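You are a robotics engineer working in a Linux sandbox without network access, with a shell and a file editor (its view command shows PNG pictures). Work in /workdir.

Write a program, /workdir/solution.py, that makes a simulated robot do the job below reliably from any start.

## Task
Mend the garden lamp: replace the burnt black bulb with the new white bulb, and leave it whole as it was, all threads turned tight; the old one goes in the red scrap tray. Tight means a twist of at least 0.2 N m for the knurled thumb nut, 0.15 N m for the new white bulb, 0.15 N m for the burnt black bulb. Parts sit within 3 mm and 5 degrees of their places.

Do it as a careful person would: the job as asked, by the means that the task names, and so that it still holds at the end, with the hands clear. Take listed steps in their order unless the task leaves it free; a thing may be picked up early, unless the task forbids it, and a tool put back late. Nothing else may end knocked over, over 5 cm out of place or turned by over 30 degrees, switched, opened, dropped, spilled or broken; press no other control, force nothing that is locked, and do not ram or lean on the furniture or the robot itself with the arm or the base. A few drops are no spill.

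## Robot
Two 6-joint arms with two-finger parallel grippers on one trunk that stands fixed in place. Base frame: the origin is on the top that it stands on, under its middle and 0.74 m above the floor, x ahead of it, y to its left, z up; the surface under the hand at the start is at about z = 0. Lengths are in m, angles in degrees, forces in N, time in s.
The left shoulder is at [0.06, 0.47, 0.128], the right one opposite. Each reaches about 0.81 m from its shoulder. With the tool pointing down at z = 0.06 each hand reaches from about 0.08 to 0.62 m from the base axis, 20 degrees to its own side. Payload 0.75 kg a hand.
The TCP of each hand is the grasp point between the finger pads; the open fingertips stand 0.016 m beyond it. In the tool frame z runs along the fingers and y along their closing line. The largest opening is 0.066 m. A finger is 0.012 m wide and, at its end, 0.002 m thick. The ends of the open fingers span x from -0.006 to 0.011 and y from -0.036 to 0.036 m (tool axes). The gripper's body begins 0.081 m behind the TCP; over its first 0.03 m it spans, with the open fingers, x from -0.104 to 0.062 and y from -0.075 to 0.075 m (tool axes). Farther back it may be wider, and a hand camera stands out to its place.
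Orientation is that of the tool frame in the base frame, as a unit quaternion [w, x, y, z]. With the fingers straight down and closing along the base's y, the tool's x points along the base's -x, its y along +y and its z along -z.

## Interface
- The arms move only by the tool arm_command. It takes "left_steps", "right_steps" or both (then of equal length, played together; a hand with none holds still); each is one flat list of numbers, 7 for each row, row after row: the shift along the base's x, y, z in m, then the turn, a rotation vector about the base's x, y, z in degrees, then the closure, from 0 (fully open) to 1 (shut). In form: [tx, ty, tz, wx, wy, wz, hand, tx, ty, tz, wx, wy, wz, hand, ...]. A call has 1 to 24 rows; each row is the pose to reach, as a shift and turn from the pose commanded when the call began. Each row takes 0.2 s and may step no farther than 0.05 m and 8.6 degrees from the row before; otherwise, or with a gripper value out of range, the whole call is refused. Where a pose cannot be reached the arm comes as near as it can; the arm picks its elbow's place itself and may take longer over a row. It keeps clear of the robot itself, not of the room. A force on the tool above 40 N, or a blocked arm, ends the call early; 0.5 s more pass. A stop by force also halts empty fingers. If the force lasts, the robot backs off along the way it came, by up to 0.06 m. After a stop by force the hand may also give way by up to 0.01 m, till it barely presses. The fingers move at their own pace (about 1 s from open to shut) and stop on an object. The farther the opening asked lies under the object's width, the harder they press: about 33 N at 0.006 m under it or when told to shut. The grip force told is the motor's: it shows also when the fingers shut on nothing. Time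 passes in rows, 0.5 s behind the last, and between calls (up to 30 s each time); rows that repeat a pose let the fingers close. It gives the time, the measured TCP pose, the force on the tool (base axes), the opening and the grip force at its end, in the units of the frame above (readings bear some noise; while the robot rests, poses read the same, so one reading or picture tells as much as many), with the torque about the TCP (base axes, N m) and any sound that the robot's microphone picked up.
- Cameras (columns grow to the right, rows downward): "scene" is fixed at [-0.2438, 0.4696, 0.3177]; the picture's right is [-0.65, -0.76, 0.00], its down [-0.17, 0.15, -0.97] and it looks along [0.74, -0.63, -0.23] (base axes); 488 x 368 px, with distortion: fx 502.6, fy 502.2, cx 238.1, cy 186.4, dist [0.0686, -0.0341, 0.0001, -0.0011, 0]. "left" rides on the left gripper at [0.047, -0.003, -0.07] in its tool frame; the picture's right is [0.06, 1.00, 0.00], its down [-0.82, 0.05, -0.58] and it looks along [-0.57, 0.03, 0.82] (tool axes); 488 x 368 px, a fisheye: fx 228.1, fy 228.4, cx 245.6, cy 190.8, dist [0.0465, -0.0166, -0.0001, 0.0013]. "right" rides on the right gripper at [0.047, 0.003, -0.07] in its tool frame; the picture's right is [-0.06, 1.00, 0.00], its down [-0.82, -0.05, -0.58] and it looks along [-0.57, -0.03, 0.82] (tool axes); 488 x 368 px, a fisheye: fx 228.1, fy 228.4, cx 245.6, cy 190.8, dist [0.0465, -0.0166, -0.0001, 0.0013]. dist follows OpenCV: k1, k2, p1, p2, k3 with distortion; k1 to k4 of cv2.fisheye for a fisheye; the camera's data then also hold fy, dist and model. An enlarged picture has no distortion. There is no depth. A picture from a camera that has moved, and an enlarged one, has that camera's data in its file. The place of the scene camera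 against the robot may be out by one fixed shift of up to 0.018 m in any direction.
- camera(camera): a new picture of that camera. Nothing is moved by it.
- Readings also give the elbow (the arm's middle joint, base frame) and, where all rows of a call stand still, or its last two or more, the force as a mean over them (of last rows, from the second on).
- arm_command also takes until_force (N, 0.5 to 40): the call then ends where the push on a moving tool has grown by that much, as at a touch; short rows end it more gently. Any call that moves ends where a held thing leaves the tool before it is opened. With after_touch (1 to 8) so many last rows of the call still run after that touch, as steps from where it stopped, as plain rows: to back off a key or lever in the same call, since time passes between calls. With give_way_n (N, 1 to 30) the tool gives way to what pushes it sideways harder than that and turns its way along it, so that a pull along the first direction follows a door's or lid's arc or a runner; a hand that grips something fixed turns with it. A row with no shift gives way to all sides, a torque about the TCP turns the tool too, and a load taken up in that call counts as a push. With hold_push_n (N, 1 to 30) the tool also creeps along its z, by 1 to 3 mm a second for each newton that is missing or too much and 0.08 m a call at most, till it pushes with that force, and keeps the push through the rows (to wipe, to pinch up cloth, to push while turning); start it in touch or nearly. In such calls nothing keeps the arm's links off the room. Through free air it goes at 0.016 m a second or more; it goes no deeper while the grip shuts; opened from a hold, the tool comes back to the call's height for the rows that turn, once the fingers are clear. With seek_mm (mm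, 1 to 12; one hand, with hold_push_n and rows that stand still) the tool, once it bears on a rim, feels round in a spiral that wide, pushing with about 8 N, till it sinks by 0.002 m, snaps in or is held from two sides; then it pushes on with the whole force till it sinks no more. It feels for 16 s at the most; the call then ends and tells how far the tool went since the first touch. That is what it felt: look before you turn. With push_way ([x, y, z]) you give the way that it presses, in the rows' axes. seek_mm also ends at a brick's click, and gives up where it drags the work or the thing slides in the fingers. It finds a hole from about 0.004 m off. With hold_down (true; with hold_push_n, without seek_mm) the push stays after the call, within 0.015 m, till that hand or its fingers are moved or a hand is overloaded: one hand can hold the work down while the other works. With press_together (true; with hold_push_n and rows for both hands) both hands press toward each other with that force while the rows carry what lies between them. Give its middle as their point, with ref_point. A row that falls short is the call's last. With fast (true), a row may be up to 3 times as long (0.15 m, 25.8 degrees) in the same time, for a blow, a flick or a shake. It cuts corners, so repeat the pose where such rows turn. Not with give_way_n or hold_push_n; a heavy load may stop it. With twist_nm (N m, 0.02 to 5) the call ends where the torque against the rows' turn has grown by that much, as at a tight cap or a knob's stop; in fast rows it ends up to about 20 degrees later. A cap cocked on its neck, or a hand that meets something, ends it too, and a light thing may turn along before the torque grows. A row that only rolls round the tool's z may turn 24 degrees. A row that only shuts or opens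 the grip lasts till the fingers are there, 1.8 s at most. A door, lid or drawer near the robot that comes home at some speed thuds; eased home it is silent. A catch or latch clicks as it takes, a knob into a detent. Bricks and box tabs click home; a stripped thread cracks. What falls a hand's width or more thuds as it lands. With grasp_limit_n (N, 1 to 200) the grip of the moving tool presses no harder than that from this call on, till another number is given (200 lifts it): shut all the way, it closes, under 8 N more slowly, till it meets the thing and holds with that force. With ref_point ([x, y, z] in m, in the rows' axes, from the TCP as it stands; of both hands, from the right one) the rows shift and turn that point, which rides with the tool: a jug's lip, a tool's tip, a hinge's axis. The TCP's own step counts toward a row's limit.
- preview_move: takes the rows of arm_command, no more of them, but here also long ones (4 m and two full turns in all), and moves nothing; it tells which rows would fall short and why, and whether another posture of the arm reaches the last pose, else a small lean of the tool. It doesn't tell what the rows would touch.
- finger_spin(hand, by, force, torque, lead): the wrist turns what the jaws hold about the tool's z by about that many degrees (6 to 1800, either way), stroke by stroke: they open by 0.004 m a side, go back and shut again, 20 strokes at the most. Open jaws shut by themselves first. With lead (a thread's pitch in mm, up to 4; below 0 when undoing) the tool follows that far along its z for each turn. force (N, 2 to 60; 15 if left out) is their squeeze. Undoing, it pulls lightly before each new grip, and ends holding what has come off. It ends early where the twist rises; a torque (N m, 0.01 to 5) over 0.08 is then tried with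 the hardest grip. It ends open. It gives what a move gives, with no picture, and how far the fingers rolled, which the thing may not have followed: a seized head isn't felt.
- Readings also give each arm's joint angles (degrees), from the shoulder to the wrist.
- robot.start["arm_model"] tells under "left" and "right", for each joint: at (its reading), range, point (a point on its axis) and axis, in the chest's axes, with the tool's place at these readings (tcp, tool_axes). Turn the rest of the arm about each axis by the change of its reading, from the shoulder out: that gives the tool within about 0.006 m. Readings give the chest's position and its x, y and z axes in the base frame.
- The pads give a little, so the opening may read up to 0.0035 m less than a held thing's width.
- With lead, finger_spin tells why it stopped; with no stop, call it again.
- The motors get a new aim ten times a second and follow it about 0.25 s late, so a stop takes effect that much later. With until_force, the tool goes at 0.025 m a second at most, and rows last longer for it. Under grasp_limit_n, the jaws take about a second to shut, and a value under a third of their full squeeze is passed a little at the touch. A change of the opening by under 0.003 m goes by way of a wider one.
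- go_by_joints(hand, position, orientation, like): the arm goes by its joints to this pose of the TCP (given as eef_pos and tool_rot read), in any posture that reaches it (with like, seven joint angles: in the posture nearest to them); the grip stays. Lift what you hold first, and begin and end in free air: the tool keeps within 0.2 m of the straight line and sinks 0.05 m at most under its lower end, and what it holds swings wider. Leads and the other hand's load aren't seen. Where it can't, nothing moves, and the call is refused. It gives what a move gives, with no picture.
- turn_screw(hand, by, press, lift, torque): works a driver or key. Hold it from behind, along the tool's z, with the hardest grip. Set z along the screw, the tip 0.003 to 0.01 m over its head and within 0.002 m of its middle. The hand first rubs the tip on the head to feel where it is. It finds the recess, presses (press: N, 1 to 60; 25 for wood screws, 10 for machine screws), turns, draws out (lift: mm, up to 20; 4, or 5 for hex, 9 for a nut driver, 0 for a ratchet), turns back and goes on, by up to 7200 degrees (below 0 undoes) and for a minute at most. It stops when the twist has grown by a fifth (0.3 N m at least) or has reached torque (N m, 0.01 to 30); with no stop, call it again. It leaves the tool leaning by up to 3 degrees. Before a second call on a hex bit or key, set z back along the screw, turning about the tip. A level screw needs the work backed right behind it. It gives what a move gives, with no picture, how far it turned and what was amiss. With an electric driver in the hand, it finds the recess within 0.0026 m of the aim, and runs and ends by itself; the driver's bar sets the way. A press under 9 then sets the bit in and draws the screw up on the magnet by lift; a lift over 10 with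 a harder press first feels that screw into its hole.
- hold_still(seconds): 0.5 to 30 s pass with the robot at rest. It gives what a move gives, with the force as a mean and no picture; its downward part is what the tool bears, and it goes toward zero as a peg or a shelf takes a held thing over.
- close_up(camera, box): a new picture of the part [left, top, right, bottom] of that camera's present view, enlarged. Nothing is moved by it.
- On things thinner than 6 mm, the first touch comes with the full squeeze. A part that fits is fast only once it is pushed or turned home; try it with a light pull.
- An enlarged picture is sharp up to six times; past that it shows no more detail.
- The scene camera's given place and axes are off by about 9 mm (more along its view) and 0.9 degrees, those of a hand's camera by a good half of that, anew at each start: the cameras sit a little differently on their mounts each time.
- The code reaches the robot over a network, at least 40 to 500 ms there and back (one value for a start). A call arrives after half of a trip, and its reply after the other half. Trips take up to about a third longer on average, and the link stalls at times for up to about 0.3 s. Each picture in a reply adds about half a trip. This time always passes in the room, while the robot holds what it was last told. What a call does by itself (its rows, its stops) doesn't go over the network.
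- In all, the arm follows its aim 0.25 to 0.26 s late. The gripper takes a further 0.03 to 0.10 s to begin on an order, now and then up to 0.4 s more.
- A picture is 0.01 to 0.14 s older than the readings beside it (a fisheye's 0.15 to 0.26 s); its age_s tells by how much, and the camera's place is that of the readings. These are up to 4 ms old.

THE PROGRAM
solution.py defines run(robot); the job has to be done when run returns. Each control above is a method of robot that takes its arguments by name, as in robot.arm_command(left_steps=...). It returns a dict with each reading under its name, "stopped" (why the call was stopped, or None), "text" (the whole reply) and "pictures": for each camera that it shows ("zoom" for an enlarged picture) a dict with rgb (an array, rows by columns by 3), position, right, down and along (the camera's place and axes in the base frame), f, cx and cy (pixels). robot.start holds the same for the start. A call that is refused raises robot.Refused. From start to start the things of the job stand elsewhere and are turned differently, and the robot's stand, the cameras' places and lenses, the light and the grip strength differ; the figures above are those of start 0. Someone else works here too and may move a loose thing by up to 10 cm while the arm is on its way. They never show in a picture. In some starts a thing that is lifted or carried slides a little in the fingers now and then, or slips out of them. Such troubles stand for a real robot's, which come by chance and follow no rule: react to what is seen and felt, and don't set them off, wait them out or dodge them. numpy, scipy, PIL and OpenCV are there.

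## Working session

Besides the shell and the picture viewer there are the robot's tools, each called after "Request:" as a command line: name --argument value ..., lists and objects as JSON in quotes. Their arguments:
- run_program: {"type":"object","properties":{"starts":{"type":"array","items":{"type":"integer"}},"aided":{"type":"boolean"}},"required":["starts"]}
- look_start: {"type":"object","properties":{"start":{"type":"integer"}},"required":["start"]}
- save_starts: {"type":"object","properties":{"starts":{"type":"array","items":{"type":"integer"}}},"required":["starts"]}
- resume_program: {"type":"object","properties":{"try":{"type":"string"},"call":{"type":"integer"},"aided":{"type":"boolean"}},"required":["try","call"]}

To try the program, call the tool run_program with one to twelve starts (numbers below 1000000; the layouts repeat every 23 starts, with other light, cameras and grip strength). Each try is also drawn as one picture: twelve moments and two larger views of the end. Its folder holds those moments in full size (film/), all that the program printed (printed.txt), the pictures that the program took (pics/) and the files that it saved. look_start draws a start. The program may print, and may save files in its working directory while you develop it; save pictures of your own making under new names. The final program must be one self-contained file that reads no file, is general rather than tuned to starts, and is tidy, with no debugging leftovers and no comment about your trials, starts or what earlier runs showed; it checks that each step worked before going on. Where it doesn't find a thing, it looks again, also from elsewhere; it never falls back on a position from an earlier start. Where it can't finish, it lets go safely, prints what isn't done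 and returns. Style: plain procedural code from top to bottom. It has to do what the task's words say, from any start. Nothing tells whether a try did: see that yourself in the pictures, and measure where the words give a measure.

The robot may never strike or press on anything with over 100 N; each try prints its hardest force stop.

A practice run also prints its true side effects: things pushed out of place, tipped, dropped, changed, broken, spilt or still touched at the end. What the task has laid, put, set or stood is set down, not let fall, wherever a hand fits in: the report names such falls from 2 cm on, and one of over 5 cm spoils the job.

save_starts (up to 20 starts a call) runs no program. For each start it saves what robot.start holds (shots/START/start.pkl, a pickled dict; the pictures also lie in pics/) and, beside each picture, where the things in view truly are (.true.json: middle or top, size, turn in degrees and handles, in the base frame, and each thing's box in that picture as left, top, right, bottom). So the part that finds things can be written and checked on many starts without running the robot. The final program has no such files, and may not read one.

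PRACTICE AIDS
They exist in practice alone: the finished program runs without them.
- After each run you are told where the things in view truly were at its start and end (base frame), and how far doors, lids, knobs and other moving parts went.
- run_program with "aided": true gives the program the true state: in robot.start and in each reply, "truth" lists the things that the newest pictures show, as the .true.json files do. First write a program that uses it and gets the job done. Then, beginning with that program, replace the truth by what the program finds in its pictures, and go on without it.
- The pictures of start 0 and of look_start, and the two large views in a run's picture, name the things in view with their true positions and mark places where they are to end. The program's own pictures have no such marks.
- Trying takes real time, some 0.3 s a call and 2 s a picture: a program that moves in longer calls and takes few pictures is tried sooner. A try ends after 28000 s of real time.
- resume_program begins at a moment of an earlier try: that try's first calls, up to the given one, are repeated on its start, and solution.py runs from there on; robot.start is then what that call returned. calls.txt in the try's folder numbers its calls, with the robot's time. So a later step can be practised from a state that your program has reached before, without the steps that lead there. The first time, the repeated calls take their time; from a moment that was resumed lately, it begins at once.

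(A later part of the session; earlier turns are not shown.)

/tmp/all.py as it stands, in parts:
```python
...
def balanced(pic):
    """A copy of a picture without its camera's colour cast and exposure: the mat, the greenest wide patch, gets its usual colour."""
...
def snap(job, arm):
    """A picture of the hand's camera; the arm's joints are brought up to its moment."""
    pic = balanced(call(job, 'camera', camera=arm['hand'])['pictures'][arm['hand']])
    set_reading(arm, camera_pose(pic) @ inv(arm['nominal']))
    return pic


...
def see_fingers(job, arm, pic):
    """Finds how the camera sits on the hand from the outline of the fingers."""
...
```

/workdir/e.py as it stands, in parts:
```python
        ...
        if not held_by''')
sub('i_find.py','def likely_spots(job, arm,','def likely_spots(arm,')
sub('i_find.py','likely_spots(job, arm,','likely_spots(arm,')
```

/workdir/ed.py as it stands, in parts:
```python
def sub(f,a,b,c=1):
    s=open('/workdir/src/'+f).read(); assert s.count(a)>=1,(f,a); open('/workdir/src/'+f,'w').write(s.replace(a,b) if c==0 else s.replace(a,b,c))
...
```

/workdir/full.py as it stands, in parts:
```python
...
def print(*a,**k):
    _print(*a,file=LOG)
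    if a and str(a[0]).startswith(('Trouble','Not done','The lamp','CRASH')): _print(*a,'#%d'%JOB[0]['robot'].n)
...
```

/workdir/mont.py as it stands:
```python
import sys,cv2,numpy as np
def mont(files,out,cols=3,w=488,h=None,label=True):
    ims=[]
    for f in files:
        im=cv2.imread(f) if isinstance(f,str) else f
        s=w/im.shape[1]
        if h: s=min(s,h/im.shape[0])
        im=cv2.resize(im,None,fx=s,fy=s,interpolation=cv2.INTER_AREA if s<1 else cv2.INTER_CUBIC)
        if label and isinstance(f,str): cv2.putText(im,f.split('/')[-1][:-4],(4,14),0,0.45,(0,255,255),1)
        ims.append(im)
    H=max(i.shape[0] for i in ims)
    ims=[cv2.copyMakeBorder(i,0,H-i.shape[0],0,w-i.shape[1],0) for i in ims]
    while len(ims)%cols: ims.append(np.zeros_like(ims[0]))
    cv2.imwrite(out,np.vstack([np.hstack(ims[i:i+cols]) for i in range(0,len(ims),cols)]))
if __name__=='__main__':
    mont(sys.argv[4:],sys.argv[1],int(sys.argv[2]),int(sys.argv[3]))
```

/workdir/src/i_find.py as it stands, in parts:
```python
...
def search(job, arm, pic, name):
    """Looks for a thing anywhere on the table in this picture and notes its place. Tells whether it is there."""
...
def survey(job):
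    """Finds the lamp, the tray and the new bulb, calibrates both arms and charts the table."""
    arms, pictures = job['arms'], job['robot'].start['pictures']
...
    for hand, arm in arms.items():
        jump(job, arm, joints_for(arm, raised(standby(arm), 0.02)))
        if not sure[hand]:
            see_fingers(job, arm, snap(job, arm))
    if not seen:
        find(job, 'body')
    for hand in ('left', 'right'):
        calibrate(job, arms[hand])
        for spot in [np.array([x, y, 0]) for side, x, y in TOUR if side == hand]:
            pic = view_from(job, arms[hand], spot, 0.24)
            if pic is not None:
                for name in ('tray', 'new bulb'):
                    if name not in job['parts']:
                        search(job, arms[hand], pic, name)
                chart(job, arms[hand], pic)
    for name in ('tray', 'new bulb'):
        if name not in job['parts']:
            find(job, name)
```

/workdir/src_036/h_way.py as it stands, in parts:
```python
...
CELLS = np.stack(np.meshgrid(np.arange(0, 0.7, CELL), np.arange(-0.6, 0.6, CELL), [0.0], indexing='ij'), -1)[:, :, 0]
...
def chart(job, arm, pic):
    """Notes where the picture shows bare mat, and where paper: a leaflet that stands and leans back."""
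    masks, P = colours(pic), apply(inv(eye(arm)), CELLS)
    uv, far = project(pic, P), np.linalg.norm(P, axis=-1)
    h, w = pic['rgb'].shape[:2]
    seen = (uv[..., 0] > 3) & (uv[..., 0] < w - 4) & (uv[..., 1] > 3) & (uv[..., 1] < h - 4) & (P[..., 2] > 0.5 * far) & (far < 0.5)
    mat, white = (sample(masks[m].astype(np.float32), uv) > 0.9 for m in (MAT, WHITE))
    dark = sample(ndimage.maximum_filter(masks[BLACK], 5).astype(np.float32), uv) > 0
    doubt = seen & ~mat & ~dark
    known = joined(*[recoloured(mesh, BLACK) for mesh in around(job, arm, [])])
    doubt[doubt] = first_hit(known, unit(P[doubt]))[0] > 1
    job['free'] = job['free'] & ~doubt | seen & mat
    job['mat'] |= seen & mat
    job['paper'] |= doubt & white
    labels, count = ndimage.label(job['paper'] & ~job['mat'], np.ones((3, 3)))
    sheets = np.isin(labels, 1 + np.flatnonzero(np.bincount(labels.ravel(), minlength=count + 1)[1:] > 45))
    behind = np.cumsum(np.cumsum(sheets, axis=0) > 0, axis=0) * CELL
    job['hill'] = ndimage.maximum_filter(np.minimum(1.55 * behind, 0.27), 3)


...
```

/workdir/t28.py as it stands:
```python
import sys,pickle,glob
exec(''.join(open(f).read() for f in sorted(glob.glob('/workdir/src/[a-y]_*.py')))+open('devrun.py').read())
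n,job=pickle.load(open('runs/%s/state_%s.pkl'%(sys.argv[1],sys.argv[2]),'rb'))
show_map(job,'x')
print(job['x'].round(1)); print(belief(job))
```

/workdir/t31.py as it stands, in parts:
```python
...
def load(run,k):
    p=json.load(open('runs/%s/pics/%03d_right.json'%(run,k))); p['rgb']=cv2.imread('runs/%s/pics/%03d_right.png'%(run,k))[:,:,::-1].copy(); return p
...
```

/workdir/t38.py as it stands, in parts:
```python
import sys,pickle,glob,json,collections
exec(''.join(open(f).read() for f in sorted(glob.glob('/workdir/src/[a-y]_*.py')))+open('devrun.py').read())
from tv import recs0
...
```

Request:
run_program --starts '[110,112,113,114,115,116,117,118,119,120,121,122]' --aided true

```text
start 110: the program ran to its end; ended at 1336 s after 784 calls; force stops 0; side effects: none; picture: runs/039_start110/film.png
truly, at the start (base frame, m): cast lamp body middle [0.193, 0.066, 0.024], turned -110.0 degrees; lamp glass middle [0.186, 0.067, 0.064], turned -110.0 degrees; wire lamp guard middle [0.186, 0.067, 0.078], turned -110.0 degrees; new white bulb middle [0.329, -0.082, 0.038], turned -63.0 degrees; knurled thumb nut middle [0.209, 0.129, 0.04], turned -110.0 degrees; knurled thumb nut middle [0.163, 0.005, 0.04], turned -110.0 degrees; burnt black bulb middle [0.186, 0.067, 0.059], turned -110.0 degrees; red scrap tray top [0.32, -0.32, 0.004], turned -90.0 degrees; bulb block middle [0.33, 0.195, 0.014], turned -90.0 degrees; leaflet middle [0.528, -0.033, 0.133], turned -95.0 degrees; blue cartridge fuse middle [0.38, 0.372, 0.03], turned -90.0 degrees; red scrap tray middle [0.32, -0.32, 0.015], turned -90.0 degrees; green cartridge fuse middle [0.38, 0.413, 0.03], turned -90.0 degrees; porcelain screw cap middle [0.293, 0.443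, 0.019], turned -90.0 degrees; grey cartridge fuse middle [0.38, 0.454, 0.03], turned -90.0 degrees; fuse rack middle [0.38, 0.454, 0.015], turned -90.0 degrees
truly, at the end (base frame, m): cast lamp body middle [0.193, 0.066, 0.024], turned -110.0 degrees; lamp glass middle [0.187, 0.067, 0.064], turned -110.0 degrees; wire lamp guard middle [0.187, 0.066, 0.078], turned -110.0 degrees; new white bulb middle [0.186, 0.067, 0.059], turned -158.0 degrees; knurled thumb nut middle [0.209, 0.129, 0.041], turned 17.0 degrees; knurled thumb nut middle [0.163, 0.005, 0.04], turned -149.0 degrees; burnt black bulb middle [0.302, -0.319, 0.023], turned 152.0 degrees; red scrap tray top [0.32, -0.32, 0.004], turned -90.0 degrees; red scrap tray middle [0.32, -0.32, 0.015], turned -90.0 degrees; bulb block middle [0.33, 0.195, 0.014], turned -90.0 degrees; grey wash tub middle [0.195, -0.805, 0.023], turned -90.0 degrees
The lamp is mended. #784
steps 15 calls 784 sim 1336.4 real 1995

start 112: the program ran to its end; ended at 1529 s after 770 calls; force stops 0; side effects: none; picture: runs/039_start112/film.png
truly, at the start (base frame, m): cast lamp body middle [0.235, -0.036, 0.024], turned -61.0 degrees; lamp glass middle [0.23, -0.04, 0.064], turned -61.0 degrees; wire lamp guard middle [0.23, -0.04, 0.078], turned -61.0 degrees; new white bulb middle [0.432, 0.029, 0.038], turned 111.0 degrees; knurled thumb nut middle [0.198, 0.018, 0.04], turned -61.0 degrees; knurled thumb nut middle [0.263, -0.097, 0.04], turned -61.0 degrees; burnt black bulb middle [0.23, -0.04, 0.059], turned -61.0 degrees; red scrap tray top [0.32, -0.32, 0.004], turned -90.0 degrees; bulb block middle [0.33, 0.195, 0.014], turned -90.0 degrees; red scrap tray middle [0.32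, -0.32, 0.015], turned -90.0 degrees; leaflet middle [0.602, -0.191, 0.133], turned -90.0 degrees; blue cartridge fuse middle [0.38, 0.372, 0.03], turned -90.0 degrees; green cartridge fuse middle [0.38, 0.413, 0.03], turned -90.0 degrees
truly, at the end (base frame, m): cast lamp body middle [0.232, -0.035, 0.024], turned -64.0 degrees; lamp glass middle [0.227, -0.039, 0.064], turned -64.0 degrees; wire lamp guard middle [0.226, -0.038, 0.078], turned -64.0 degrees; new white bulb middle [0.227, -0.039, 0.059], turned -105.0 degrees; knurled thumb nut middle [0.198, 0.02, 0.04], turned -157.0 degrees; knurled thumb nut middle [0.256, -0.098, 0.041], turned 62.0 degrees; burnt black bulb middle [0.348, -0.334, 0.023], turned -152.0 degrees; red scrap tray top [0.32, -0.32, 0.004], turned -90.0 degrees; porcelain screw cap middle [0.293, 0.443, 0.019], turned -90.0 degrees; porcelain screw cap middle [0.225, 0.477, 0.019], turned -90.0 degrees; porcelain screw cap middle [0.293, 0.511, 0.019], turned -90.0 degrees; porcelain screw cap middle [0.225, 0.545, 0.019], turned -90.0 degrees; yellow cartridge fuse middle [0.38, 0.495, 0.03], turned -90.0 degrees; fuse rack middle [0.38, 0.454, 0.015], turned -90.0 degrees; red cartridge fuse middle [0.38, 0.536, 0.03], turned -90.0 degrees; red scrap tray middle [0.32, -0.32, 0.015], turned -90.0 degrees
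The lamp is mended. #770
steps 15 calls 770 sim 1528.9 real 2139

start 113: the program ran to its end; ended at 1388 s after 842 calls; force stops 0; side effects: none; picture: runs/039_start113/film.png
truly, at the start (base frame, m): cast lamp body middle [0.315, -0.073, 0.024], turned -108.0 degrees; lamp glass middle [0.309, -0.072, 0.064], turned -108.0 degrees; wire lamp guard middle [0.309, -0.072, 0.078], turned -108.0 degrees; new white bulb middle [0.451, 0.082, 0.038], turned 12.0 degrees; knurled thumb nut middle [0.33, -0.009, 0.04], turned -108.0 degrees; knurled thumb nut middle [0.288, -0.135, 0.04], turned -108.0 degrees; burnt black bulb middle [0.309, -0.072, 0.059], turned -108.0 degrees; red scrap tray top [0.32, -0.32, 0.004], turned -90.0 degrees; bulb block middle [0.33, 0.195, 0.014], turned -90.0 degrees; red scrap tray middle [0.32, -0.32, 0.015], turned -90.0 degrees; leaflet middle [0.616, -0.177, 0.133], turned -89.0 degrees; blue cartridge fuse middle [0.38, 0.372, 0.03], turned -90.0 degrees; green cartridge fuse middle [0.38, 0.413, 0.03], turned -90.0 degrees; porcelain screw cap middle [0.293, 0.443, 0.019], turned -90.0 degrees; grey cartridge fuse middle [0.38, 0.454, 0.03], turned -90.0 degrees
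truly, at the end (base frame, m): cast lamp body middle [0.315, -0.072, 0.024], turned -108.0 degrees; lamp glass middle [0.308, -0.071, 0.064], turned -108.0 degrees; wire lamp guard middle [0.309, -0.072, 0.078], turned -108.0 degrees; new white bulb middle [0.308, -0.071, 0.059], turned 177.0 degrees; knurled thumb nut middle [0.329, -0.008, 0.041], turned -45.0 degrees; knurled thumb nut middle [0.288, -0.134, 0.04], turned 49.0 degrees; burnt black bulb middle [0.309, -0.327, 0.023], turned -121.0 degrees; red scrap tray top [0.32, -0.32, 0.004], turned -90.0 degrees; red scrap tray middle [0.32, -0.32, 0.015], turned -90.0 degrees; bulb block middle [0.33, 0.195, 0.014], turned -90.0 degrees; grey wash tub middle [0.195, -0.805, 0.023], turned -90.0 degrees
The lamp is mended. #842
steps 15 calls 842 sim 1388.4 real 2040

start 114: the program ran to its end; ended at 1379 s after 766 calls; force stops 0; side effects: none; picture: runs/039_start114/film.png
truly, at the start (base frame, m): cast lamp body middle [0.314, -0.02, 0.024], turned -3.0 degrees; lamp glass middle [0.314, -0.026, 0.064], turned -3.0 degrees; wire lamp guard middle [0.314, -0.026, 0.078], turned -3.0 degrees; new white bulb middle [0.496, 0.167, 0.038], turned -54.0 degrees; knurled thumb nut middle [0.248, -0.023, 0.04], turned -3.0 degrees; knurled thumb nut middle [0.38, -0.03, 0.04], turned -3.0 degrees; burnt black bulb middle [0.314, -0.026, 0.059], turned -3.0 degrees; red scrap tray top [0.32, -0.32, 0.004], turned -90.0 degrees; bulb block middle [0.33, 0.195, 0.014], turned -90.0 degrees; red scrap tray middle [0.32, -0.32, 0.015], turned -90.0 degrees; leaflet middle [0.599, -0.103, 0.133], turned -92.0 degrees; blue cartridge fuse middle [0.38, 0.372, 0.03], turned -90.0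 degrees; green cartridge fuse middle [0.38, 0.413, 0.03], turned -90.0 degrees; porcelain screw cap middle [0.293, 0.443, 0.019], turned -90.0 degrees; grey cartridge fuse middle [0.38, 0.454, 0.03], turned -90.0 degrees; fuse rack middle [0.38, 0.454, 0.015], turned -90.0 degrees
truly, at the end (base frame, m): cast lamp body middle [0.312, -0.017, 0.024], turned -6.0 degrees; lamp glass middle [0.312, -0.023, 0.064], turned 0.0 degrees; wire lamp guard middle [0.311, -0.023, 0.078], turned -6.0 degrees; new white bulb middle [0.312, -0.023, 0.059], turned 50.0 degrees; knurled thumb nut middle [0.246, -0.016, 0.04], turned -143.0 degrees; knurled thumb nut middle [0.377, -0.03, 0.041], turned -104.0 degrees; burnt black bulb middle [0.324, -0.336, 0.023], turned 154.0 degrees; red scrap tray top [0.32, -0.32, 0.004], turned -90.0 degrees; red scrap tray middle [0.32, -0.32, 0.015], turned -90.0 degrees; bulb block middle [0.33, 0.195, 0.014], turned -90.0 degrees; grey wash tub middle [0.195, -0.805, 0.023], turned -90.0 degrees
Trouble while trying to put the glass on: the right arm was stopped on its way #466
The lamp is mended. #766
steps 15 calls 766 sim 1379.1 real 2024

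start 115: the program ran to its end; ended at 1420 s after 757 calls; force stops 0; side effects: none; picture: runs/039_start115/film.png
truly, at the start (base frame, m): cast lamp body middle [0.371, -0.11, 0.024], turned -123.0 degrees; lamp glass middle [0.365, -0.108, 0.064], turned -123.0 degrees; wire lamp guard middle [0.365, -0.108, 0.078], turned -123.0 degrees; new white bulb middle [0.157, 0.06, 0.038], turned -25.0 degrees; knurled thumb nut middle [0.401, -0.052, 0.04], turned -123.0 degrees; knurled thumb nut middle [0.329, -0.163, 0.04], turned -123.0 degrees; burnt black bulb middle [0.365, -0.108, 0.059], turned -123.0 degrees; red scrap tray top [0.32, -0.32, 0.004], turned -90.0 degrees; red scrap tray middle [0.32, -0.32, 0.015], turned -90.0 degrees; bulb block middle [0.33, 0.195, 0.014], turned -90.0 degrees; leaflet middle [0.583, 0.012, 0.133], turned -92.0 degrees; blue cartridge fuse middle [0.38, 0.372, 0.03], turned -90.0 degrees
truly, at the end (base frame, m): cast lamp body middle [0.366, -0.113, 0.024], turned -123.0 degrees; lamp glass middle [0.359, -0.111, 0.064], turned -125.0 degrees; wire lamp guard middle [0.359, -0.112, 0.078], turned -123.0 degrees; new white bulb middle [0.36, -0.11, 0.059], turned 76.0 degrees; knurled thumb nut middle [0.395, -0.055, 0.041], turned 111.0 degrees; knurled thumb nut middle [0.324, -0.166, 0.04], turned 51.0 degrees; burnt black bulb middle [0.318, -0.337, 0.023], turned 178.0 degrees; red scrap tray top [0.32, -0.32, 0.004], turned -90.0 degrees; porcelain screw cap middle [0.293, 0.443, 0.019], turned -90.0 degrees; porcelain screw cap middle [0.225, 0.477, 0.019], turned -90.0 degrees; porcelain screw cap middle [0.293, 0.511, 0.019], turned -90.0 degrees; grey cartridge fuse middle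 [0.38, 0.454, 0.03], turned -90.0 degrees; green cartridge fuse middle [0.38, 0.413, 0.03], turned -90.0 degrees; yellow cartridge fuse middle [0.38, 0.495, 0.03], turned -90.0 degrees; blue cartridge fuse middle [0.38, 0.372, 0.03], turned -90.0 degrees; fuse rack middle [0.38, 0.454, 0.015], turned -90.0 degrees
The lamp is mended. #757
steps 15 calls 757 sim 1419.9 real 2098

start 116: the program ran to its end; ended at 277 s after 156 calls; force stops 0; side effects: none; picture: runs/039_start116/film.png
truly, at the start (base frame, m): cast lamp body middle [0.238, -0.014, 0.024], turned -114.0 degrees; lamp glass middle [0.232, -0.012, 0.064], turned -114.0 degrees; wire lamp guard middle [0.232, -0.012, 0.078], turned -114.0 degrees; new white bulb middle [0.405, -0.007, 0.038], turned -73.0 degrees; knurled thumb nut middle [0.259, 0.048, 0.04], turned -114.0 degrees; knurled thumb nut middle [0.205, -0.072, 0.04], turned -114.0 degrees; burnt black bulb middle [0.232, -0.012, 0.059], turned -114.0 degrees; red scrap tray top [0.32, -0.32, 0.004], turned -90.0 degrees; bulb block middle [0.33, 0.195, 0.014], turned -90.0 degrees; leaflet middle [0.579, 0.054, 0.133], turned -83.0 degrees; red scrap tray middle [0.32, -0.32, 0.015], turned -90.0 degrees; blue cartridge fuse middle [0.38, 0.372, 0.03], turned -90.0 degrees; green cartridge fuse middle [0.38, 0.413, 0.03], turned -90.0 degrees; porcelain screw cap middle [0.293, 0.443, 0.019], turned -90.0 degrees; grey cartridge fuse middle [0.38, 0.454, 0.03], turned -90.0 degrees; fuse rack middle [0.38, 0.454, 0.015], turned -90.0 degrees
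truly, at the end (base frame, m): cast lamp body middle [0.238, -0.014, 0.024], turned -114.0 degrees; lamp glass middle [0.232, -0.012, 0.064], turned -114.0 degrees; wire lamp guard middle [0.232, -0.012, 0.078], turned -114.0 degrees; new white bulb middle [0.405, -0.007, 0.038], turned -73.0 degrees; knurled thumb nut middle [0.259, 0.048, 0.04], turned -114.0 degrees; knurled thumb nut middle [0.205, -0.072, 0.04], turned -114.0 degrees; burnt black bulb middle [0.232, -0.012, 0.059], turned -114.0 degrees; red scrap tray top [0.32, -0.32, 0.004], turned -90.0 degrees; porcelain screw cap middle [0.293, 0.443, 0.019], turned -90.0 degrees; porcelain screw cap middle [0.225, 0.477, 0.019], turned -90.0 degrees; porcelain screw cap middle [0.293, 0.511, 0.019], turned -90.0 degrees; green cartridge fuse middle [0.38, 0.413, 0.03], turned -90.0 degrees; porcelain screw cap middle [0.225, 0.545, 0.019], turned -90.0 degrees; blue cartridge fuse middle [0.38, 0.372, 0.03], turned -90.0 degrees; fuse rack middle [0.38, 0.454, 0.015], turned -90.0 degrees; red scrap tray middle [0.32, -0.32, 0.015], turned -90.0 degrees
Trouble while trying to find the lamp, the new bulb and the tray: the right hand gets no good view of the lamp #28
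Trouble while trying to find the lamp, the new bulb and the tray: the left arm was stopped on its way #42
Trouble while trying to find the lamp, the new bulb and the tray: the right hand gets no good view of the lamp #85
Trouble while trying to find the lamp, the new bulb and the tray: the left arm was stopped on its way #99
Trouble while trying to find the lamp, the new bulb and the tray: the right hand gets no good view of the lamp #141
Trouble while trying to find the lamp, the new bulb and the tray: the left arm was stopped on its way #154
Not done: find the lamp, the new bulb and the tray; take the nut a off; take the nut b off; take the guard off; take the glass off; put the old bulb in the tray; put the new bulb in; tighten the new bulb; put the glass on; put the guard on; put the nut a on; put the nut b on; tighten the nut b; tighten the nut a; take the hands away #156
steps 1 calls 156 sim 276.9 real 337

start 117: the program ran to its end; ended at 1306 s after 711 calls; force stops 0; side effects: none; picture: runs/039_start117/film.png
truly, at the start (base frame, m): cast lamp body middle [0.234, -0.081, 0.024], turned -84.0 degrees; lamp glass middle [0.228, -0.082, 0.064], turned -84.0 degrees; wire lamp guard middle [0.228, -0.082, 0.078], turned -84.0 degrees; new white bulb middle [0.362, -0.05, 0.038], turned -39.0 degrees; knurled thumb nut middle [0.221, -0.017, 0.04], turned -84.0 degrees; knurled thumb nut middle [0.234, -0.148, 0.04], turned -84.0 degrees; burnt black bulb middle [0.228, -0.082, 0.059], turned -84.0 degrees; red scrap tray top [0.32, -0.32, 0.004], turned -90.0 degrees; grey cartridge fuse middle [0.38, 0.454, 0.03], turned -90.0 degrees; yellow cartridge fuse middle [0.38, 0.495, 0.03], turned -90.0 degrees; green cartridge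 fuse middle [0.38, 0.413, 0.03], turned -90.0 degrees; red cartridge fuse middle [0.38, 0.536, 0.03], turned -90.0 degrees; fuse rack middle [0.38, 0.454, 0.015], turned -90.0 degrees; blue cartridge fuse middle [0.38, 0.372, 0.03], turned -90.0 degrees; porcelain screw cap middle [0.293, 0.443, 0.019], turned -90.0 degrees; porcelain screw cap middle [0.293, 0.511, 0.019], turned -90.0 degrees
truly, at the end (base frame, m): cast lamp body middle [0.232, -0.082, 0.024], turned -89.0 degrees; lamp glass middle [0.225, -0.083, 0.064], turned -89.0 degrees; wire lamp guard middle [0.225, -0.082, 0.078], turned -89.0 degrees; new white bulb middle [0.226, -0.083, 0.059], turned 150.0 degrees; knurled thumb nut middle [0.224, -0.017, 0.04], turned -151.0 degrees; knurled thumb nut middle [0.228, -0.149, 0.041], turned 14.0 degrees; burnt black bulb middle [0.315, -0.338, 0.023], turned 1.0 degrees; red scrap tray top [0.32, -0.32, 0.004], turned -90.0 degrees; porcelain screw cap middle [0.293, 0.443, 0.019], turned -90.0 degrees; porcelain screw cap middle [0.225, 0.477, 0.019], turned -90.0 degrees; porcelain screw cap middle [0.293, 0.511, 0.019], turned -90.0 degrees; grey cartridge fuse middle [0.38, 0.454, 0.03], turned -90.0 degrees; porcelain screw cap middle [0.225, 0.545, 0.019], turned -90.0 degrees; green cartridge fuse middle [0.38, 0.413, 0.03], turned -90.0 degrees; yellow cartridge fuse middle [0.38, 0.495, 0.03], turned -90.0 degrees; blue cartridge fuse middle [0.38, 0.372, 0.03], turned -90.0 degrees
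The lamp is mended. #711
steps 15 calls 711 sim 1305.9 real 1931

start 118: the program ran to its end; ended at 1479 s after 784 calls; force stops 0; side effects: none; picture: runs/039_start118/film.png
truly, at the start (base frame, m): cast lamp body middle [0.264, -0.105, 0.024], turned -162.0 degrees; lamp glass middle [0.261, -0.099, 0.064], turned -162.0 degrees; wire lamp guard middle [0.261, -0.099, 0.078], turned -162.0 degrees; new white bulb middle [0.251, 0.077, 0.038], turned 99.0 degrees; knurled thumb nut middle [0.324, -0.078, 0.04], turned -162.0 degrees; knurled thumb nut middle [0.198, -0.12, 0.04], turned -162.0 degrees; burnt black bulb middle [0.261, -0.099, 0.059], turned -162.0 degrees; red scrap tray top [0.32, -0.37, 0.004], turned -90.0 degrees; bulb block middle [0.33, 0.145, 0.014], turned -90.0 degrees; red scrap tray middle [0.32, -0.37, 0.015], turned -90.0 degrees; leaflet middle [0.53, -0.2, 0.133], turned -86.0 degrees; blue cartridge fuse middle [0.38, 0.322, 0.03], turned -90.0 degrees; green cartridge fuse middle [0.38, 0.363, 0.03], turned -90.0 degrees; porcelain screw cap middle [0.293, 0.393, 0.019], turned -90.0 degrees
truly, at the end (base frame, m): cast lamp body middle [0.263, -0.116, 0.024], turned -174.0 degrees; lamp glass middle [0.262, -0.11, 0.064], turned -174.0 degrees; wire lamp guard middle [0.261, -0.111, 0.078], turned -174.0 degrees; new white bulb middle [0.261, -0.11, 0.059], turned -98.0 degrees; knurled thumb nut middle [0.327, -0.103, 0.041], turned -168.0 degrees; knurled thumb nut middle [0.196, -0.117, 0.04], turned 95.0 degrees; burnt black bulb middle [0.322, -0.367, 0.023], turned -133.0 degrees; red scrap tray top [0.32, -0.37, 0.004], turned -90.0 degrees; porcelain screw cap middle [0.293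, 0.461, 0.019], turned -90.0 degrees; porcelain screw cap middle [0.225, 0.427, 0.019], turned -90.0 degrees; porcelain screw cap middle [0.293, 0.393, 0.019], turned -90.0 degrees; porcelain screw cap middle [0.225, 0.495, 0.019], turned -90.0 degrees; yellow cartridge fuse middle [0.38, 0.445, 0.03], turned -90.0 degrees; grey cartridge fuse middle [0.38, 0.404, 0.03], turned -90.0 degrees; red cartridge fuse middle [0.38, 0.486, 0.03], turned -90.0 degrees; red scrap tray middle [0.32, -0.37, 0.015], turned -90.0 degrees
Trouble while trying to take the guard off: the right arm was stopped on its way #227
The lamp is mended. #784
steps 15 calls 784 sim 1478.4 real 2161

start 119: the program ran to its end; ended at 1383 s after 825 calls; force stops 0; side effects: none; picture: runs/039_start119/film.png
truly, at the start (base frame, m): cast lamp body middle [0.314, -0.093, 0.024], turned -70.0 degrees; lamp glass middle [0.308, -0.096, 0.064], turned -70.0 degrees; wire lamp guard middle [0.308, -0.096, 0.078], turned -70.0 degrees; new white bulb middle [0.487, 0.094, 0.038], turned 47.0 degrees; knurled thumb nut middle [0.286, -0.034, 0.04], turned -70.0 degrees; knurled thumb nut middle [0.331, -0.158, 0.04], turned -70.0 degrees; burnt black bulb middle [0.308, -0.096, 0.059], turned -70.0 degrees; red scrap tray top [0.32, -0.32, 0.004], turned -90.0 degrees; red scrap tray middle [0.32, -0.32, 0.015], turned -90.0 degrees; bulb block middle [0.33, 0.195, 0.014], turned -90.0 degrees; leaflet middle [0.59, -0.169, 0.133], turned -93.0 degrees; blue cartridge fuse middle [0.38, 0.372, 0.03], turned -90.0 degrees; green cartridge fuse middle [0.38, 0.413, 0.03], turned -90.0 degrees
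truly, at the end (base frame, m): cast lamp body middle [0.311, -0.096, 0.024], turned -74.0 degrees; lamp glass middle [0.304, -0.099, 0.064], turned -75.0 degrees; wire lamp guard middle [0.304, -0.098, 0.078], turned -74.0 degrees; new white bulb middle [0.305, -0.099, 0.059], turned -160.0 degrees; knurled thumb nut middle [0.286, -0.036, 0.04], turned 97.0 degrees; knurled thumb nut middle [0.323, -0.162, 0.041], turned -49.0 degrees; burnt black bulb middle [0.32, -0.337, 0.023], turned 9.0 degrees; red scrap tray top [0.32, -0.32, 0.004], turned -90.0 degrees; porcelain screw cap middle [0.293, 0.443, 0.019], turned -90.0 degrees; porcelain screw cap middle [0.225, 0.477, 0.019], turned -90.0 degrees; porcelain screw cap middle [0.293, 0.511, 0.019], turned -90.0 degrees; grey cartridge fuse middle [0.38, 0.454, 0.03], turned -90.0 degrees; green cartridge fuse middle [0.38, 0.413, 0.03], turned -90.0 degrees; porcelain screw cap middle [0.225, 0.545, 0.019], turned -90.0 degrees; yellow cartridge fuse middle [0.38, 0.495, 0.03], turned -90.0 degrees; blue cartridge fuse middle [0.38, 0.372, 0.03], turned -90.0 degrees
Trouble while trying to put the nut b on: the nut b does not go on to its seat #678
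The lamp is mended. #825
steps 15 calls 825 sim 1382.6 real 2065

start 120: the program ran to its end; ended at 1224 s after 767 calls; force stops 0; side effects: none; picture: runs/039_start120/film.png
truly, at the start (base frame, m): cast lamp body middle [0.314, -0.004, 0.024], turned -82.0 degrees; lamp glass middle [0.307, -0.005, 0.064], turned -82.0 degrees; wire lamp guard middle [0.307, -0.005, 0.078], turned -82.0 degrees; new white bulb middle [0.258, 0.205, 0.038], turned 78.0 degrees; knurled thumb nut middle [0.298, 0.06, 0.04], turned -82.0 degrees; knurled thumb nut middle [0.317, -0.071, 0.04], turned -82.0 degrees; burnt black bulb middle [0.307, -0.005, 0.059], turned -82.0 degrees; red scrap tray top [0.32, -0.32, 0.004], turned -90.0 degrees; red scrap tray middle [0.32, -0.32, 0.015], turned -90.0 degrees; bulb block middle [0.313, 0.22, 0.014], turned -111.0 degrees; leaflet middle [0.622, -0.083, 0.133], turned -87.0 degrees; blue cartridge fuse middle [0.38, 0.372, 0.03], turned -90.0 degrees; green cartridge fuse middle [0.38, 0.413, 0.03], turned -90.0 degrees; porcelain screw cap middle [0.293, 0.443, 0.019], turned -90.0 degrees; grey cartridge fuse middle [0.38, 0.454, 0.03], turned -90.0 degrees; fuse rack middle [0.38, 0.454, 0.015], turned -90.0 degrees
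truly, at the end (base frame, m): cast lamp body middle [0.309, 0.0, 0.024], turned -97.0 degrees; lamp glass middle [0.302, -0.001, 0.064], turned -98.0 degrees; wire lamp guard middle [0.302, 0.001, 0.078], turned -97.0 degrees; new white bulb middle [0.303, 0.0, 0.059], turned -125.0 degrees; knurled thumb nut middle [0.311, 0.066, 0.04], turned 57.0 degrees; knurled thumb nut middle [0.295, -0.065, 0.041], turned 26.0 degrees; burnt black bulb middle [0.315, -0.336, 0.023], turned 5.0 degrees; red scrap tray top [0.32, -0.32, 0.004], turned -90.0 degrees; porcelain screw cap middle [0.293, 0.443, 0.019], turned -90.0 degrees; porcelain screw cap middle [0.225, 0.477, 0.019], turned -90.0 degrees; porcelain screw cap middle [0.293, 0.511, 0.019], turned -90.0 degrees; grey cartridge fuse middle [0.38, 0.454, 0.03], turned -90.0 degrees; green cartridge fuse middle [0.38, 0.413, 0.03], turned -90.0 degrees; porcelain screw cap middle [0.225, 0.545, 0.019], turned -90.0 degrees; yellow cartridge fuse middle [0.38, 0.495, 0.03], turned -90.0 degrees; blue cartridge fuse middle [0.38, 0.372, 0.03], turned -90.0 degrees
The lamp is mended. #767
steps 15 calls 767 sim 1223.6 real 1841

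start 121: the program ran to its end; ended at 1261 s after 745 calls; force stops 0; side effects: none; picture: runs/039_start121/film.png
truly, at the start (base frame, m): cast lamp body middle [0.318, -0.13, 0.024], turned -88.0 degrees; lamp glass middle [0.311, -0.131, 0.064], turned -88.0 degrees; wire lamp guard middle [0.311, -0.131, 0.078], turned -88.0 degrees; new white bulb middle [0.458, 0.14, 0.038], turned 96.0 degrees; knurled thumb nut middle [0.309, -0.065, 0.04], turned -88.0 degrees; knurled thumb nut middle [0.313, -0.197, 0.04], turned -88.0 degrees; burnt black bulb middle [0.311, -0.131, 0.059], turned -88.0 degrees; red scrap tray top [0.32, -0.32, 0.004], turned -90.0 degrees; red scrap tray middle [0.32, -0.32, 0.015], turned -90.0 degrees; bulb block middle [0.33, 0.195, 0.014], turned -90.0 degrees; leaflet middle [0.527, -0.152, 0.133], turned -94.0 degrees; blue cartridge fuse middle [0.38, 0.372, 0.03], turned -90.0 degrees
truly, at the end (base frame, m): cast lamp body middle [0.317, -0.13, 0.024], turned -87.0 degrees; lamp glass middle [0.309, -0.132, 0.064], turned -74.0 degrees; wire lamp guard middle [0.31, -0.131, 0.078], turned -87.0 degrees; new white bulb middle [0.31, -0.131, 0.059], turned -134.0 degrees; knurled thumb nut middle [0.306, -0.066, 0.04], turned 125.0 degrees; knurled thumb nut middle [0.314, -0.197, 0.041], turned 99.0 degrees; burnt black bulb middle [0.31, -0.329, 0.023], turned -127.0 degrees; red scrap tray top [0.32, -0.32, 0.004], turned -90.0 degrees; red scrap tray middle [0.32, -0.32, 0.015], turned -90.0 degrees; bulb block middle [0.33, 0.195, 0.014], turned -90.0 degrees; leaflet middle [0.527, -0.152, 0.133], turned -94.0 degrees; grey wash tub middle [0.195, -0.805, 0.023], turned -90.0 degrees
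The lamp is mended. #745
steps 15 calls 745 sim 1261.0 real 1888

start 122: the program ran to its end; ended at 1497 s after 756 calls; force stops 0; side effects: none; picture: runs/039_start122/film.png
truly, at the start (base frame, m): cast lamp body middle [0.37, -0.106, 0.024], turned -94.0 degrees; lamp glass middle [0.364, -0.106, 0.064], turned -94.0 degrees; wire lamp guard middle [0.364, -0.106, 0.078], turned -94.0 degrees; new white bulb middle [0.24, 0.02, 0.038], turned 35.0 degrees; knurled thumb nut middle [0.369, -0.04, 0.04], turned -94.0 degrees; knurled thumb nut middle [0.359, -0.172, 0.04], turned -94.0 degrees; burnt black bulb middle [0.364, -0.106, 0.059], turned -94.0 degrees; red scrap tray top [0.32, -0.37, 0.004], turned -90.0 degrees; bulb block middle [0.33, 0.145, 0.014], turned -90.0 degrees; red scrap tray middle [0.32, -0.37, 0.015], turned -90.0 degrees; leaflet middle [0.583, -0.217, 0.133], turned -78.0 degrees; blue cartridge fuse middle [0.38, 0.322, 0.03], turned -90.0 degrees; green cartridge fuse middle [0.38, 0.363, 0.03], turned -90.0 degrees; porcelain screw cap middle [0.293, 0.393, 0.019], turned -90.0 degrees
truly, at the end (base frame, m): cast lamp body middle [0.367, -0.106, 0.024], turned -95.0 degrees; lamp glass middle [0.361, -0.106, 0.064], turned -95.0 degrees; wire lamp guard middle [0.361, -0.108, 0.078], turned -95.0 degrees; new white bulb middle [0.36, -0.107, 0.059], turned -179.0 degrees; knurled thumb nut middle [0.366, -0.041, 0.041], turned 119.0 degrees; knurled thumb nut middle [0.355, -0.173, 0.04], turned 122.0 degrees; burnt black bulb middle [0.328, -0.37, 0.023], turned -123.0 degrees; red scrap tray top [0.32, -0.37, 0.004], turned -90.0 degrees; porcelain screw cap middle [0.293, 0.461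, 0.019], turned -90.0 degrees; porcelain screw cap middle [0.225, 0.427, 0.019], turned -90.0 degrees; porcelain screw cap middle [0.293, 0.393, 0.019], turned -90.0 degrees; porcelain screw cap middle [0.225, 0.495, 0.019], turned -90.0 degrees; yellow cartridge fuse middle [0.38, 0.445, 0.03], turned -90.0 degrees; grey cartridge fuse middle [0.38, 0.404, 0.03], turned -90.0 degrees; red cartridge fuse middle [0.38, 0.486, 0.03], turned -90.0 degrees; red scrap tray middle [0.32, -0.37, 0.015], turned -90.0 degrees
The lamp is mended. #756
steps 15 calls 756 sim 1497.1 real 2078
```

```bash
cd /workdir; R=runs/039_start116; head -32 $R/log.txt | cut -c1-260; python3 t28.py 039_start116 t28; ls $R/*.jpg | head -12 | xargs -n1 basename | tr '\n' ' '; python3 -c "
from mont import mont; import glob,cv2
mont([cv2.rotate(cv2.imread('map_x.png'),0)]+sorted(glob.glob('$R/o*.jpg'))[:7],'m.png',4,380)"
```

```text
    fit #0 search body 0.91 129
    fit #5 lamp 0.86 459
    fit #8 lamp 0.87 512
    fit #11 lamp 0.91 464
    fit #13 lamp 0.90 495
    fit #16 search tray 1.00 68
    fit #16 search new bulb 0.42 24
    fit #16 search new bulb 0.43 35
    fit #18 search new bulb 0.87 53
    fit #28 lamp 0.85 457
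Trouble while trying to find the lamp, the new bulb and the tray: the right hand gets no good view of the lamp
== saved t28 call 28 t 48.7 real 69
BACK body:lamp[234.6,-8.7,-0.0] y65 guard:lamp[234.6,-8.7,29.0] y65 glass:lamp[234.6,-8.7,21.0] y65 nut a:lamp[261.8,51.4,33.0] y65 nut b:lamp[207.4,-68.8,33.0] y65 old bulb:lamp[234.6,-8.7,21.0] y65 tray:table[321.0,-312.6,3.6] y-89 new bulb:table[409.9,-3.3,
    fit #28 search body 0.91 128
    fit #33 lamp 0.06 405
    fit #36 lamp 0.01 344
    fit #40 lamp 0.01 464
   #41 arm_command: left hand out of reach, approached as far as the arm can: row 3 (row 3: the arm would meet the robot's body; short by 0.004 m and 6.0 degrees) 
Trouble while trying to find the lamp, the new bulb and the tray: the left arm was stopped on its way
== saved t42 call 42 t 74.6 real 102
BACK body:lamp[147.1,352.3,0.0] y65 guard:lamp[147.1,352.3,29.0] y65 glass:lamp[147.1,352.3,21.0] y65 nut a:lamp[174.5,412.3,33.0] y65 nut b:lamp[119.7,292.2,33.0] y65 old bulb:lamp[147.1,352.3,21.0] y65 tray:table[321.0,-312.6,3.6] y-89 new bulb:table[409.9,-
    fit #42 search body 0.57 129
    fit #42 search body 0.24 279
    fit #49 search body 0.00 0
    fit #56 search body 0.91 255
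    fit #56 lamp 0.91 251
    fit #59 lamp 0.85 414
    fit #62 lamp 0.87 524
    fit #65 lamp 0.91 464
    fit #68 lamp 0.90 497
    fit #85 lamp 0.85 543
Trouble while trying to find the lamp, the new bulb and the tray: the right hand gets no good view of the lamp
[  1.2   0.1  -0.1  -3.1  -1.3  -1.8   0.2  -0.   -0.3   4.4   1.3   4.8  -0.8  -0.5  -0.4   2.9  -1.    0.2   0.   -0.   -0.1  -8.7   2.1   4.6 234.6  -8.7  65.7]
body:lamp[234.6,-8.7,-0.0] y65 guard:lamp[234.6,-8.7,29.0] y65 glass:lamp[234.6,-8.7,21.0] y65 nut a:lamp[261.8,51.4,33.0] y65 nut b:lamp[207.4,-68.8,33.0] y65 old bulb:lamp[234.6,-8.7,21.0] y65 tray:table[321.0,-312.6,3.6] y-89 new bulb:table[409.9,-3.3,0.6] y0
o0000_searchbody.jpg o0005_lamp.jpg o0008_lamp.jpg o0011_lamp.jpg o0013_lamp.jpg o0016_searchnewbulb.jpg o0016_searchtray.jpg o0018_searchnewbulb.jpg o0028_lamp.jpg o0028_searchbody.jpg o0033_lamp.jpg o0036_lamp.jpg 
```

View /workdir/m.png

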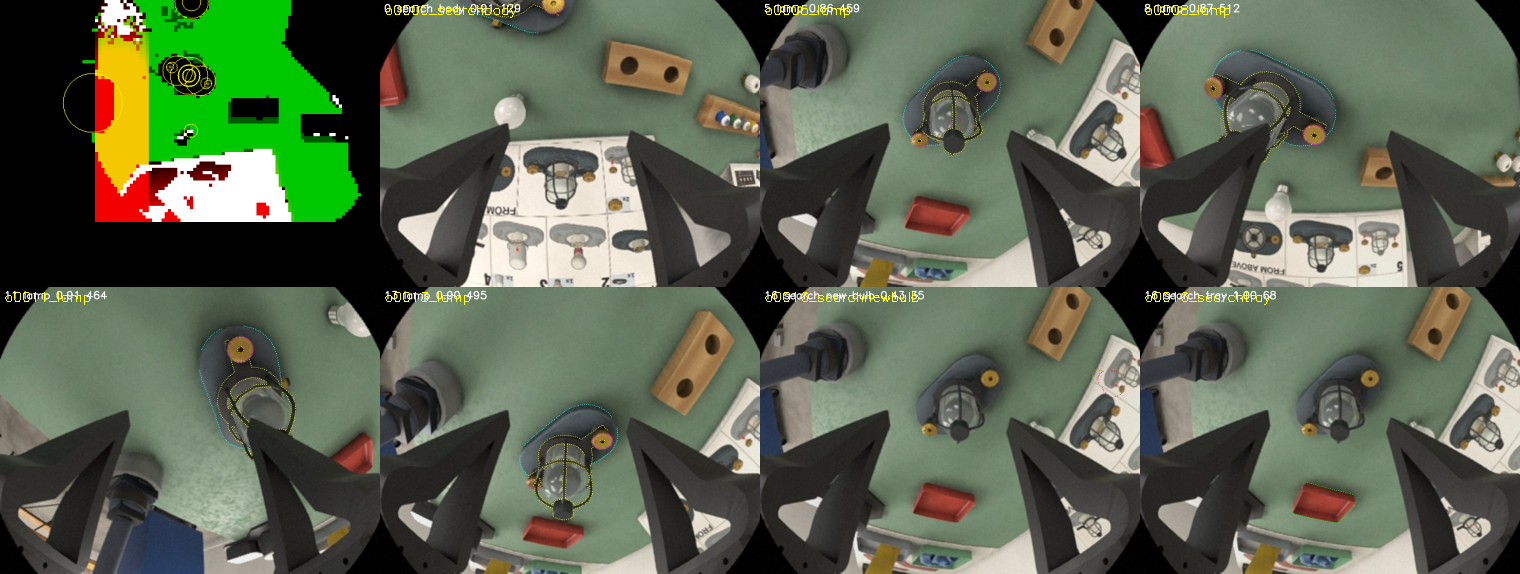

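```bash
cd /workdir; python3 - <<'E'
from ed import sub
sub('h_way.py',"""    sheets = np.isin(labels, 1 + np.flatnonzero(np.bincount(labels.ravel(), minlength=count + 1)[1:] > 45))
""","""    mat_behind = np.cumsum(job['mat'][::-1], axis=0)[::-1]
    sheets = np.isin(labels, [k for k in range(1, count + 1) if (labels == k).sum() > 45 and np.median(mat_behind[labels == k]) < 8])
""")
sub('h_way.py','''"""Notes where the picture shows bare mat, and where paper: a leaflet that stands and leans back."""''',
'''"""Notes where the picture shows bare mat, and where paper: a leaflet that leans back and, unlike glare, hides the mat behind it."""''')
sub('i_find.py',"""    arms, pictures = job['arms'], job['robot'].start['pictures']
    sure = {hand: see_fingers(job, arm, balanced(pictures[hand])) for hand, arm in arms.items()}
    seen = any(search(job, arm, balanced(pictures[hand]), 'body') for hand, arm in arms.items())
""","""    arms = job['arms']
    pictures = {hand: snap(job, arm) for hand, arm in arms.items()}
    sure = {hand: see_fingers(job, arm, pictures[hand]) for hand, arm in arms.items()}
    seen = any(search(job, arm, pictures[hand], 'body') for hand, arm in arms.items())
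""")
E
cat > t40.py <<'E'
import sys,pickle,glob
exec(''.join(open(f).read() for f in sorted(glob.glob('/workdir/src/[a-y]_*.py')))+open('devrun.py').read())
for f in sorted(sum([glob.glob('runs/%s_*/state_s01.pkl'%r)+glob.glob('runs/%s_*/state_s12.pkl'%r) for r in sys.argv[1:]],[])):
    n,job=pickle.load(open(f,'rb'))
    labels,count=ndimage.label(job['paper']&~job['mat'],np.ones((3,3))); mb=np.cumsum(job['mat'][::-1],axis=0)[::-1]
    out=['%d:x%.2f y%.2f m%d'%((labels==k).sum(),CELLS[labels==k][:,0].min(),CELLS[labels==k][:,1].mean(),np.median(mb[labels==k])) for k in range(1,count+1) if (labels==k).sum()>45]
    if 's01' in f or any(not o.endswith('m0') for o in out): print(f[5:].replace('start','').replace('/state','')[:-4],' | '.join(out))
E
python3 t40.py 039 037 035 | cut -c1-130; for s in 114 118; do grep -B4 -A7 "^Trouble" runs/039_start$s/log.txt | grep -v lower | cut -c1-150; done; grep "put_on nut b\|^Trouble" runs/039_start119/log.txt | cut -c1-100; python3 t22.py 039
```

```text
035_46_s01 829:x0.48 y0.03 m0
035_47_s01 755:x0.47 y0.08 m0
035_48_s01 866:x0.44 y-0.11 m0
035_49_s01 924:x0.43 y-0.20 m0
035_50_s01 659:x0.50 y-0.17 m0
035_51_s01 491:x0.53 y-0.04 m0
035_53_s01 697:x0.46 y-0.19 m0
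035_57_s01 680:x0.51 y0.03 m0
035_58_s01 462:x0.54 y0.04 m0
035_59_s01 730:x0.47 y-0.18 m0
035_63_s01 586:x0.51 y-0.06 m0
035_64_s01 983:x0.43 y-0.04 m0 | 68:x0.58 y0.22 m0
037_100_s01 653:x0.52 y-0.02 m0
037_101_s01 1009:x0.42 y-0.12 m0
037_101_s12 910:x0.42 y-0.10 m2
037_104_s01 536:x0.53 y0.04 m0
037_110_s01 2371:x0.00 y0.07 m0
039_110_s01 1119:x0.42 y-0.03 m0
039_112_s01 498:x0.51 y-0.15 m0
039_113_s01 544:x0.52 y-0.16 m0
039_114_s01 657:x0.51 y-0.07 m0
039_115_s01 824:x0.49 y0.03 m0
039_116_s01 99:x0.00 y-0.23 m46 | 756:x0.47 y0.09 m0
039_117_s01 854:x0.44 y-0.10 m0
039_118_s01 900:x0.43 y-0.20 m0
039_119_s01 644:x0.49 y-0.17 m0
039_120_s01 537:x0.52 y-0.04 m0
039_121_s01 915:x0.41 y-0.18 m0
039_122_s01 697:x0.46 y-0.19 m0
    fit #461 glass 0.98 202
    fit #464 glass 0.99 201
   #465 arm_command: stopped in row 7 (right hand): the held thing left the tool; the commanded pose is now the measured one STOP stopped in row 7 (ri
Trouble while trying to put the glass on: the right arm was stopped on its way
== saved t466 call 466 t 842.4 real 1086
BACK body:lamp[303.3,-19.6,0.2] y-2 guard:table[130.6,-167.1,0.5] y-13 glass:right[272.8,-149.4,119.6] y-6 nut a:table[398.4,-160.2,-0.2] y-108 nut b:
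    fit #471 search glass 0.99 85
    fit #474 glass 0.99 105
    fit #224 lamp 0.88 604
   #226 arm_command: stopped in row 10 (right hand): the held thing left the tool; the commanded pose is now the measured one STOP stopped in row 10 (
Trouble while trying to take the guard off: the right arm was stopped on its way
== saved t227 call 227 t 491.4 real 688
BACK body:lamp[255.3,-101.8,0.1] y16 guard:right[255.8,-103.6,65.8] y16 glass:lamp[255.3,-101.8,21.1] y16 nut a:table[340.3,-189.7,-0.5] y133 nut b:ta
    fit #232 lamp 0.94 226
    fit #232 guard 0.77 277
    fit #235 lamp 0.93 241
    fit #235 guard 0.82 314
   put_on nut b True [-2.8 -0.5 26.1] [0.1 0.  0.2] #620 t1028
   put_on nut b True [ 0.9 -0.7  8.8] [ 0.2  0.3 -0.1] #625 t1033
   put_on nut b True [ 0.2 -0.5  7.1] [-0.2  0.1 -0.1] #629 t1038
   put_on nut b True [-1.5 -0.8  4. ] [-0.2  0.3 -0. ] #632 t1041
   put_on nut b True [ 1.3  0.6 25.2] [ 0.3 -0.3  0. ] #636 t1045
   put_on nut b True [-2.2 -0.9  4.7] [0.1 0.9 0.1] #642 t1052
   put_on nut b True [-2.3 -0.5  4.8] [-0.3  0.7 -0.2] #648 t1059
   put_on nut b True [-2.1 -0.9  6.5] [ 0.1  0.5 -0. ] #654 t1066
   put_on nut b True [ 1.  -0.   7.1] [-0.2  0.  -0.2] #661 t1074
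   put_on nut b True [ 2.3 -0.2  5.1] [-0.1 -0.3 -0.2] #664 t1077
Trouble while trying to put the nut b on: the nut b does not go on to its seat
   put_on nut b True [-0.8 -2.9 27.3] [-0.2  0.  -0.4] #696 t1117
   put_on nut b True [-1.  -0.7  7.1] [-0.3  0.9  0.3] #701 t1123
   put_on nut b True [-1.9 -0.4  5. ] [ 0.2  0.2 -0.4] #708 t1132
   put_on nut b True [0.3 0.1 8. ] [0.  0.  0.2] #715 t1140
   put_on nut b True [-0.3 -0.7  1.2] [-0.1  0.4  0.2] #719 t1145Traceback (most recent call last):
  File "/workdir/t22.py", line 5, in <module>
    for l in open('/workdir/runs/%s/log.txt'%run):
             ~~~~^^^^^^^^^^^^^^^^^^^^^^^^^^^^^^^^
FileNotFoundError: [Errno 2] No such file or directory: '/workdir/runs/039/log.txt'
```

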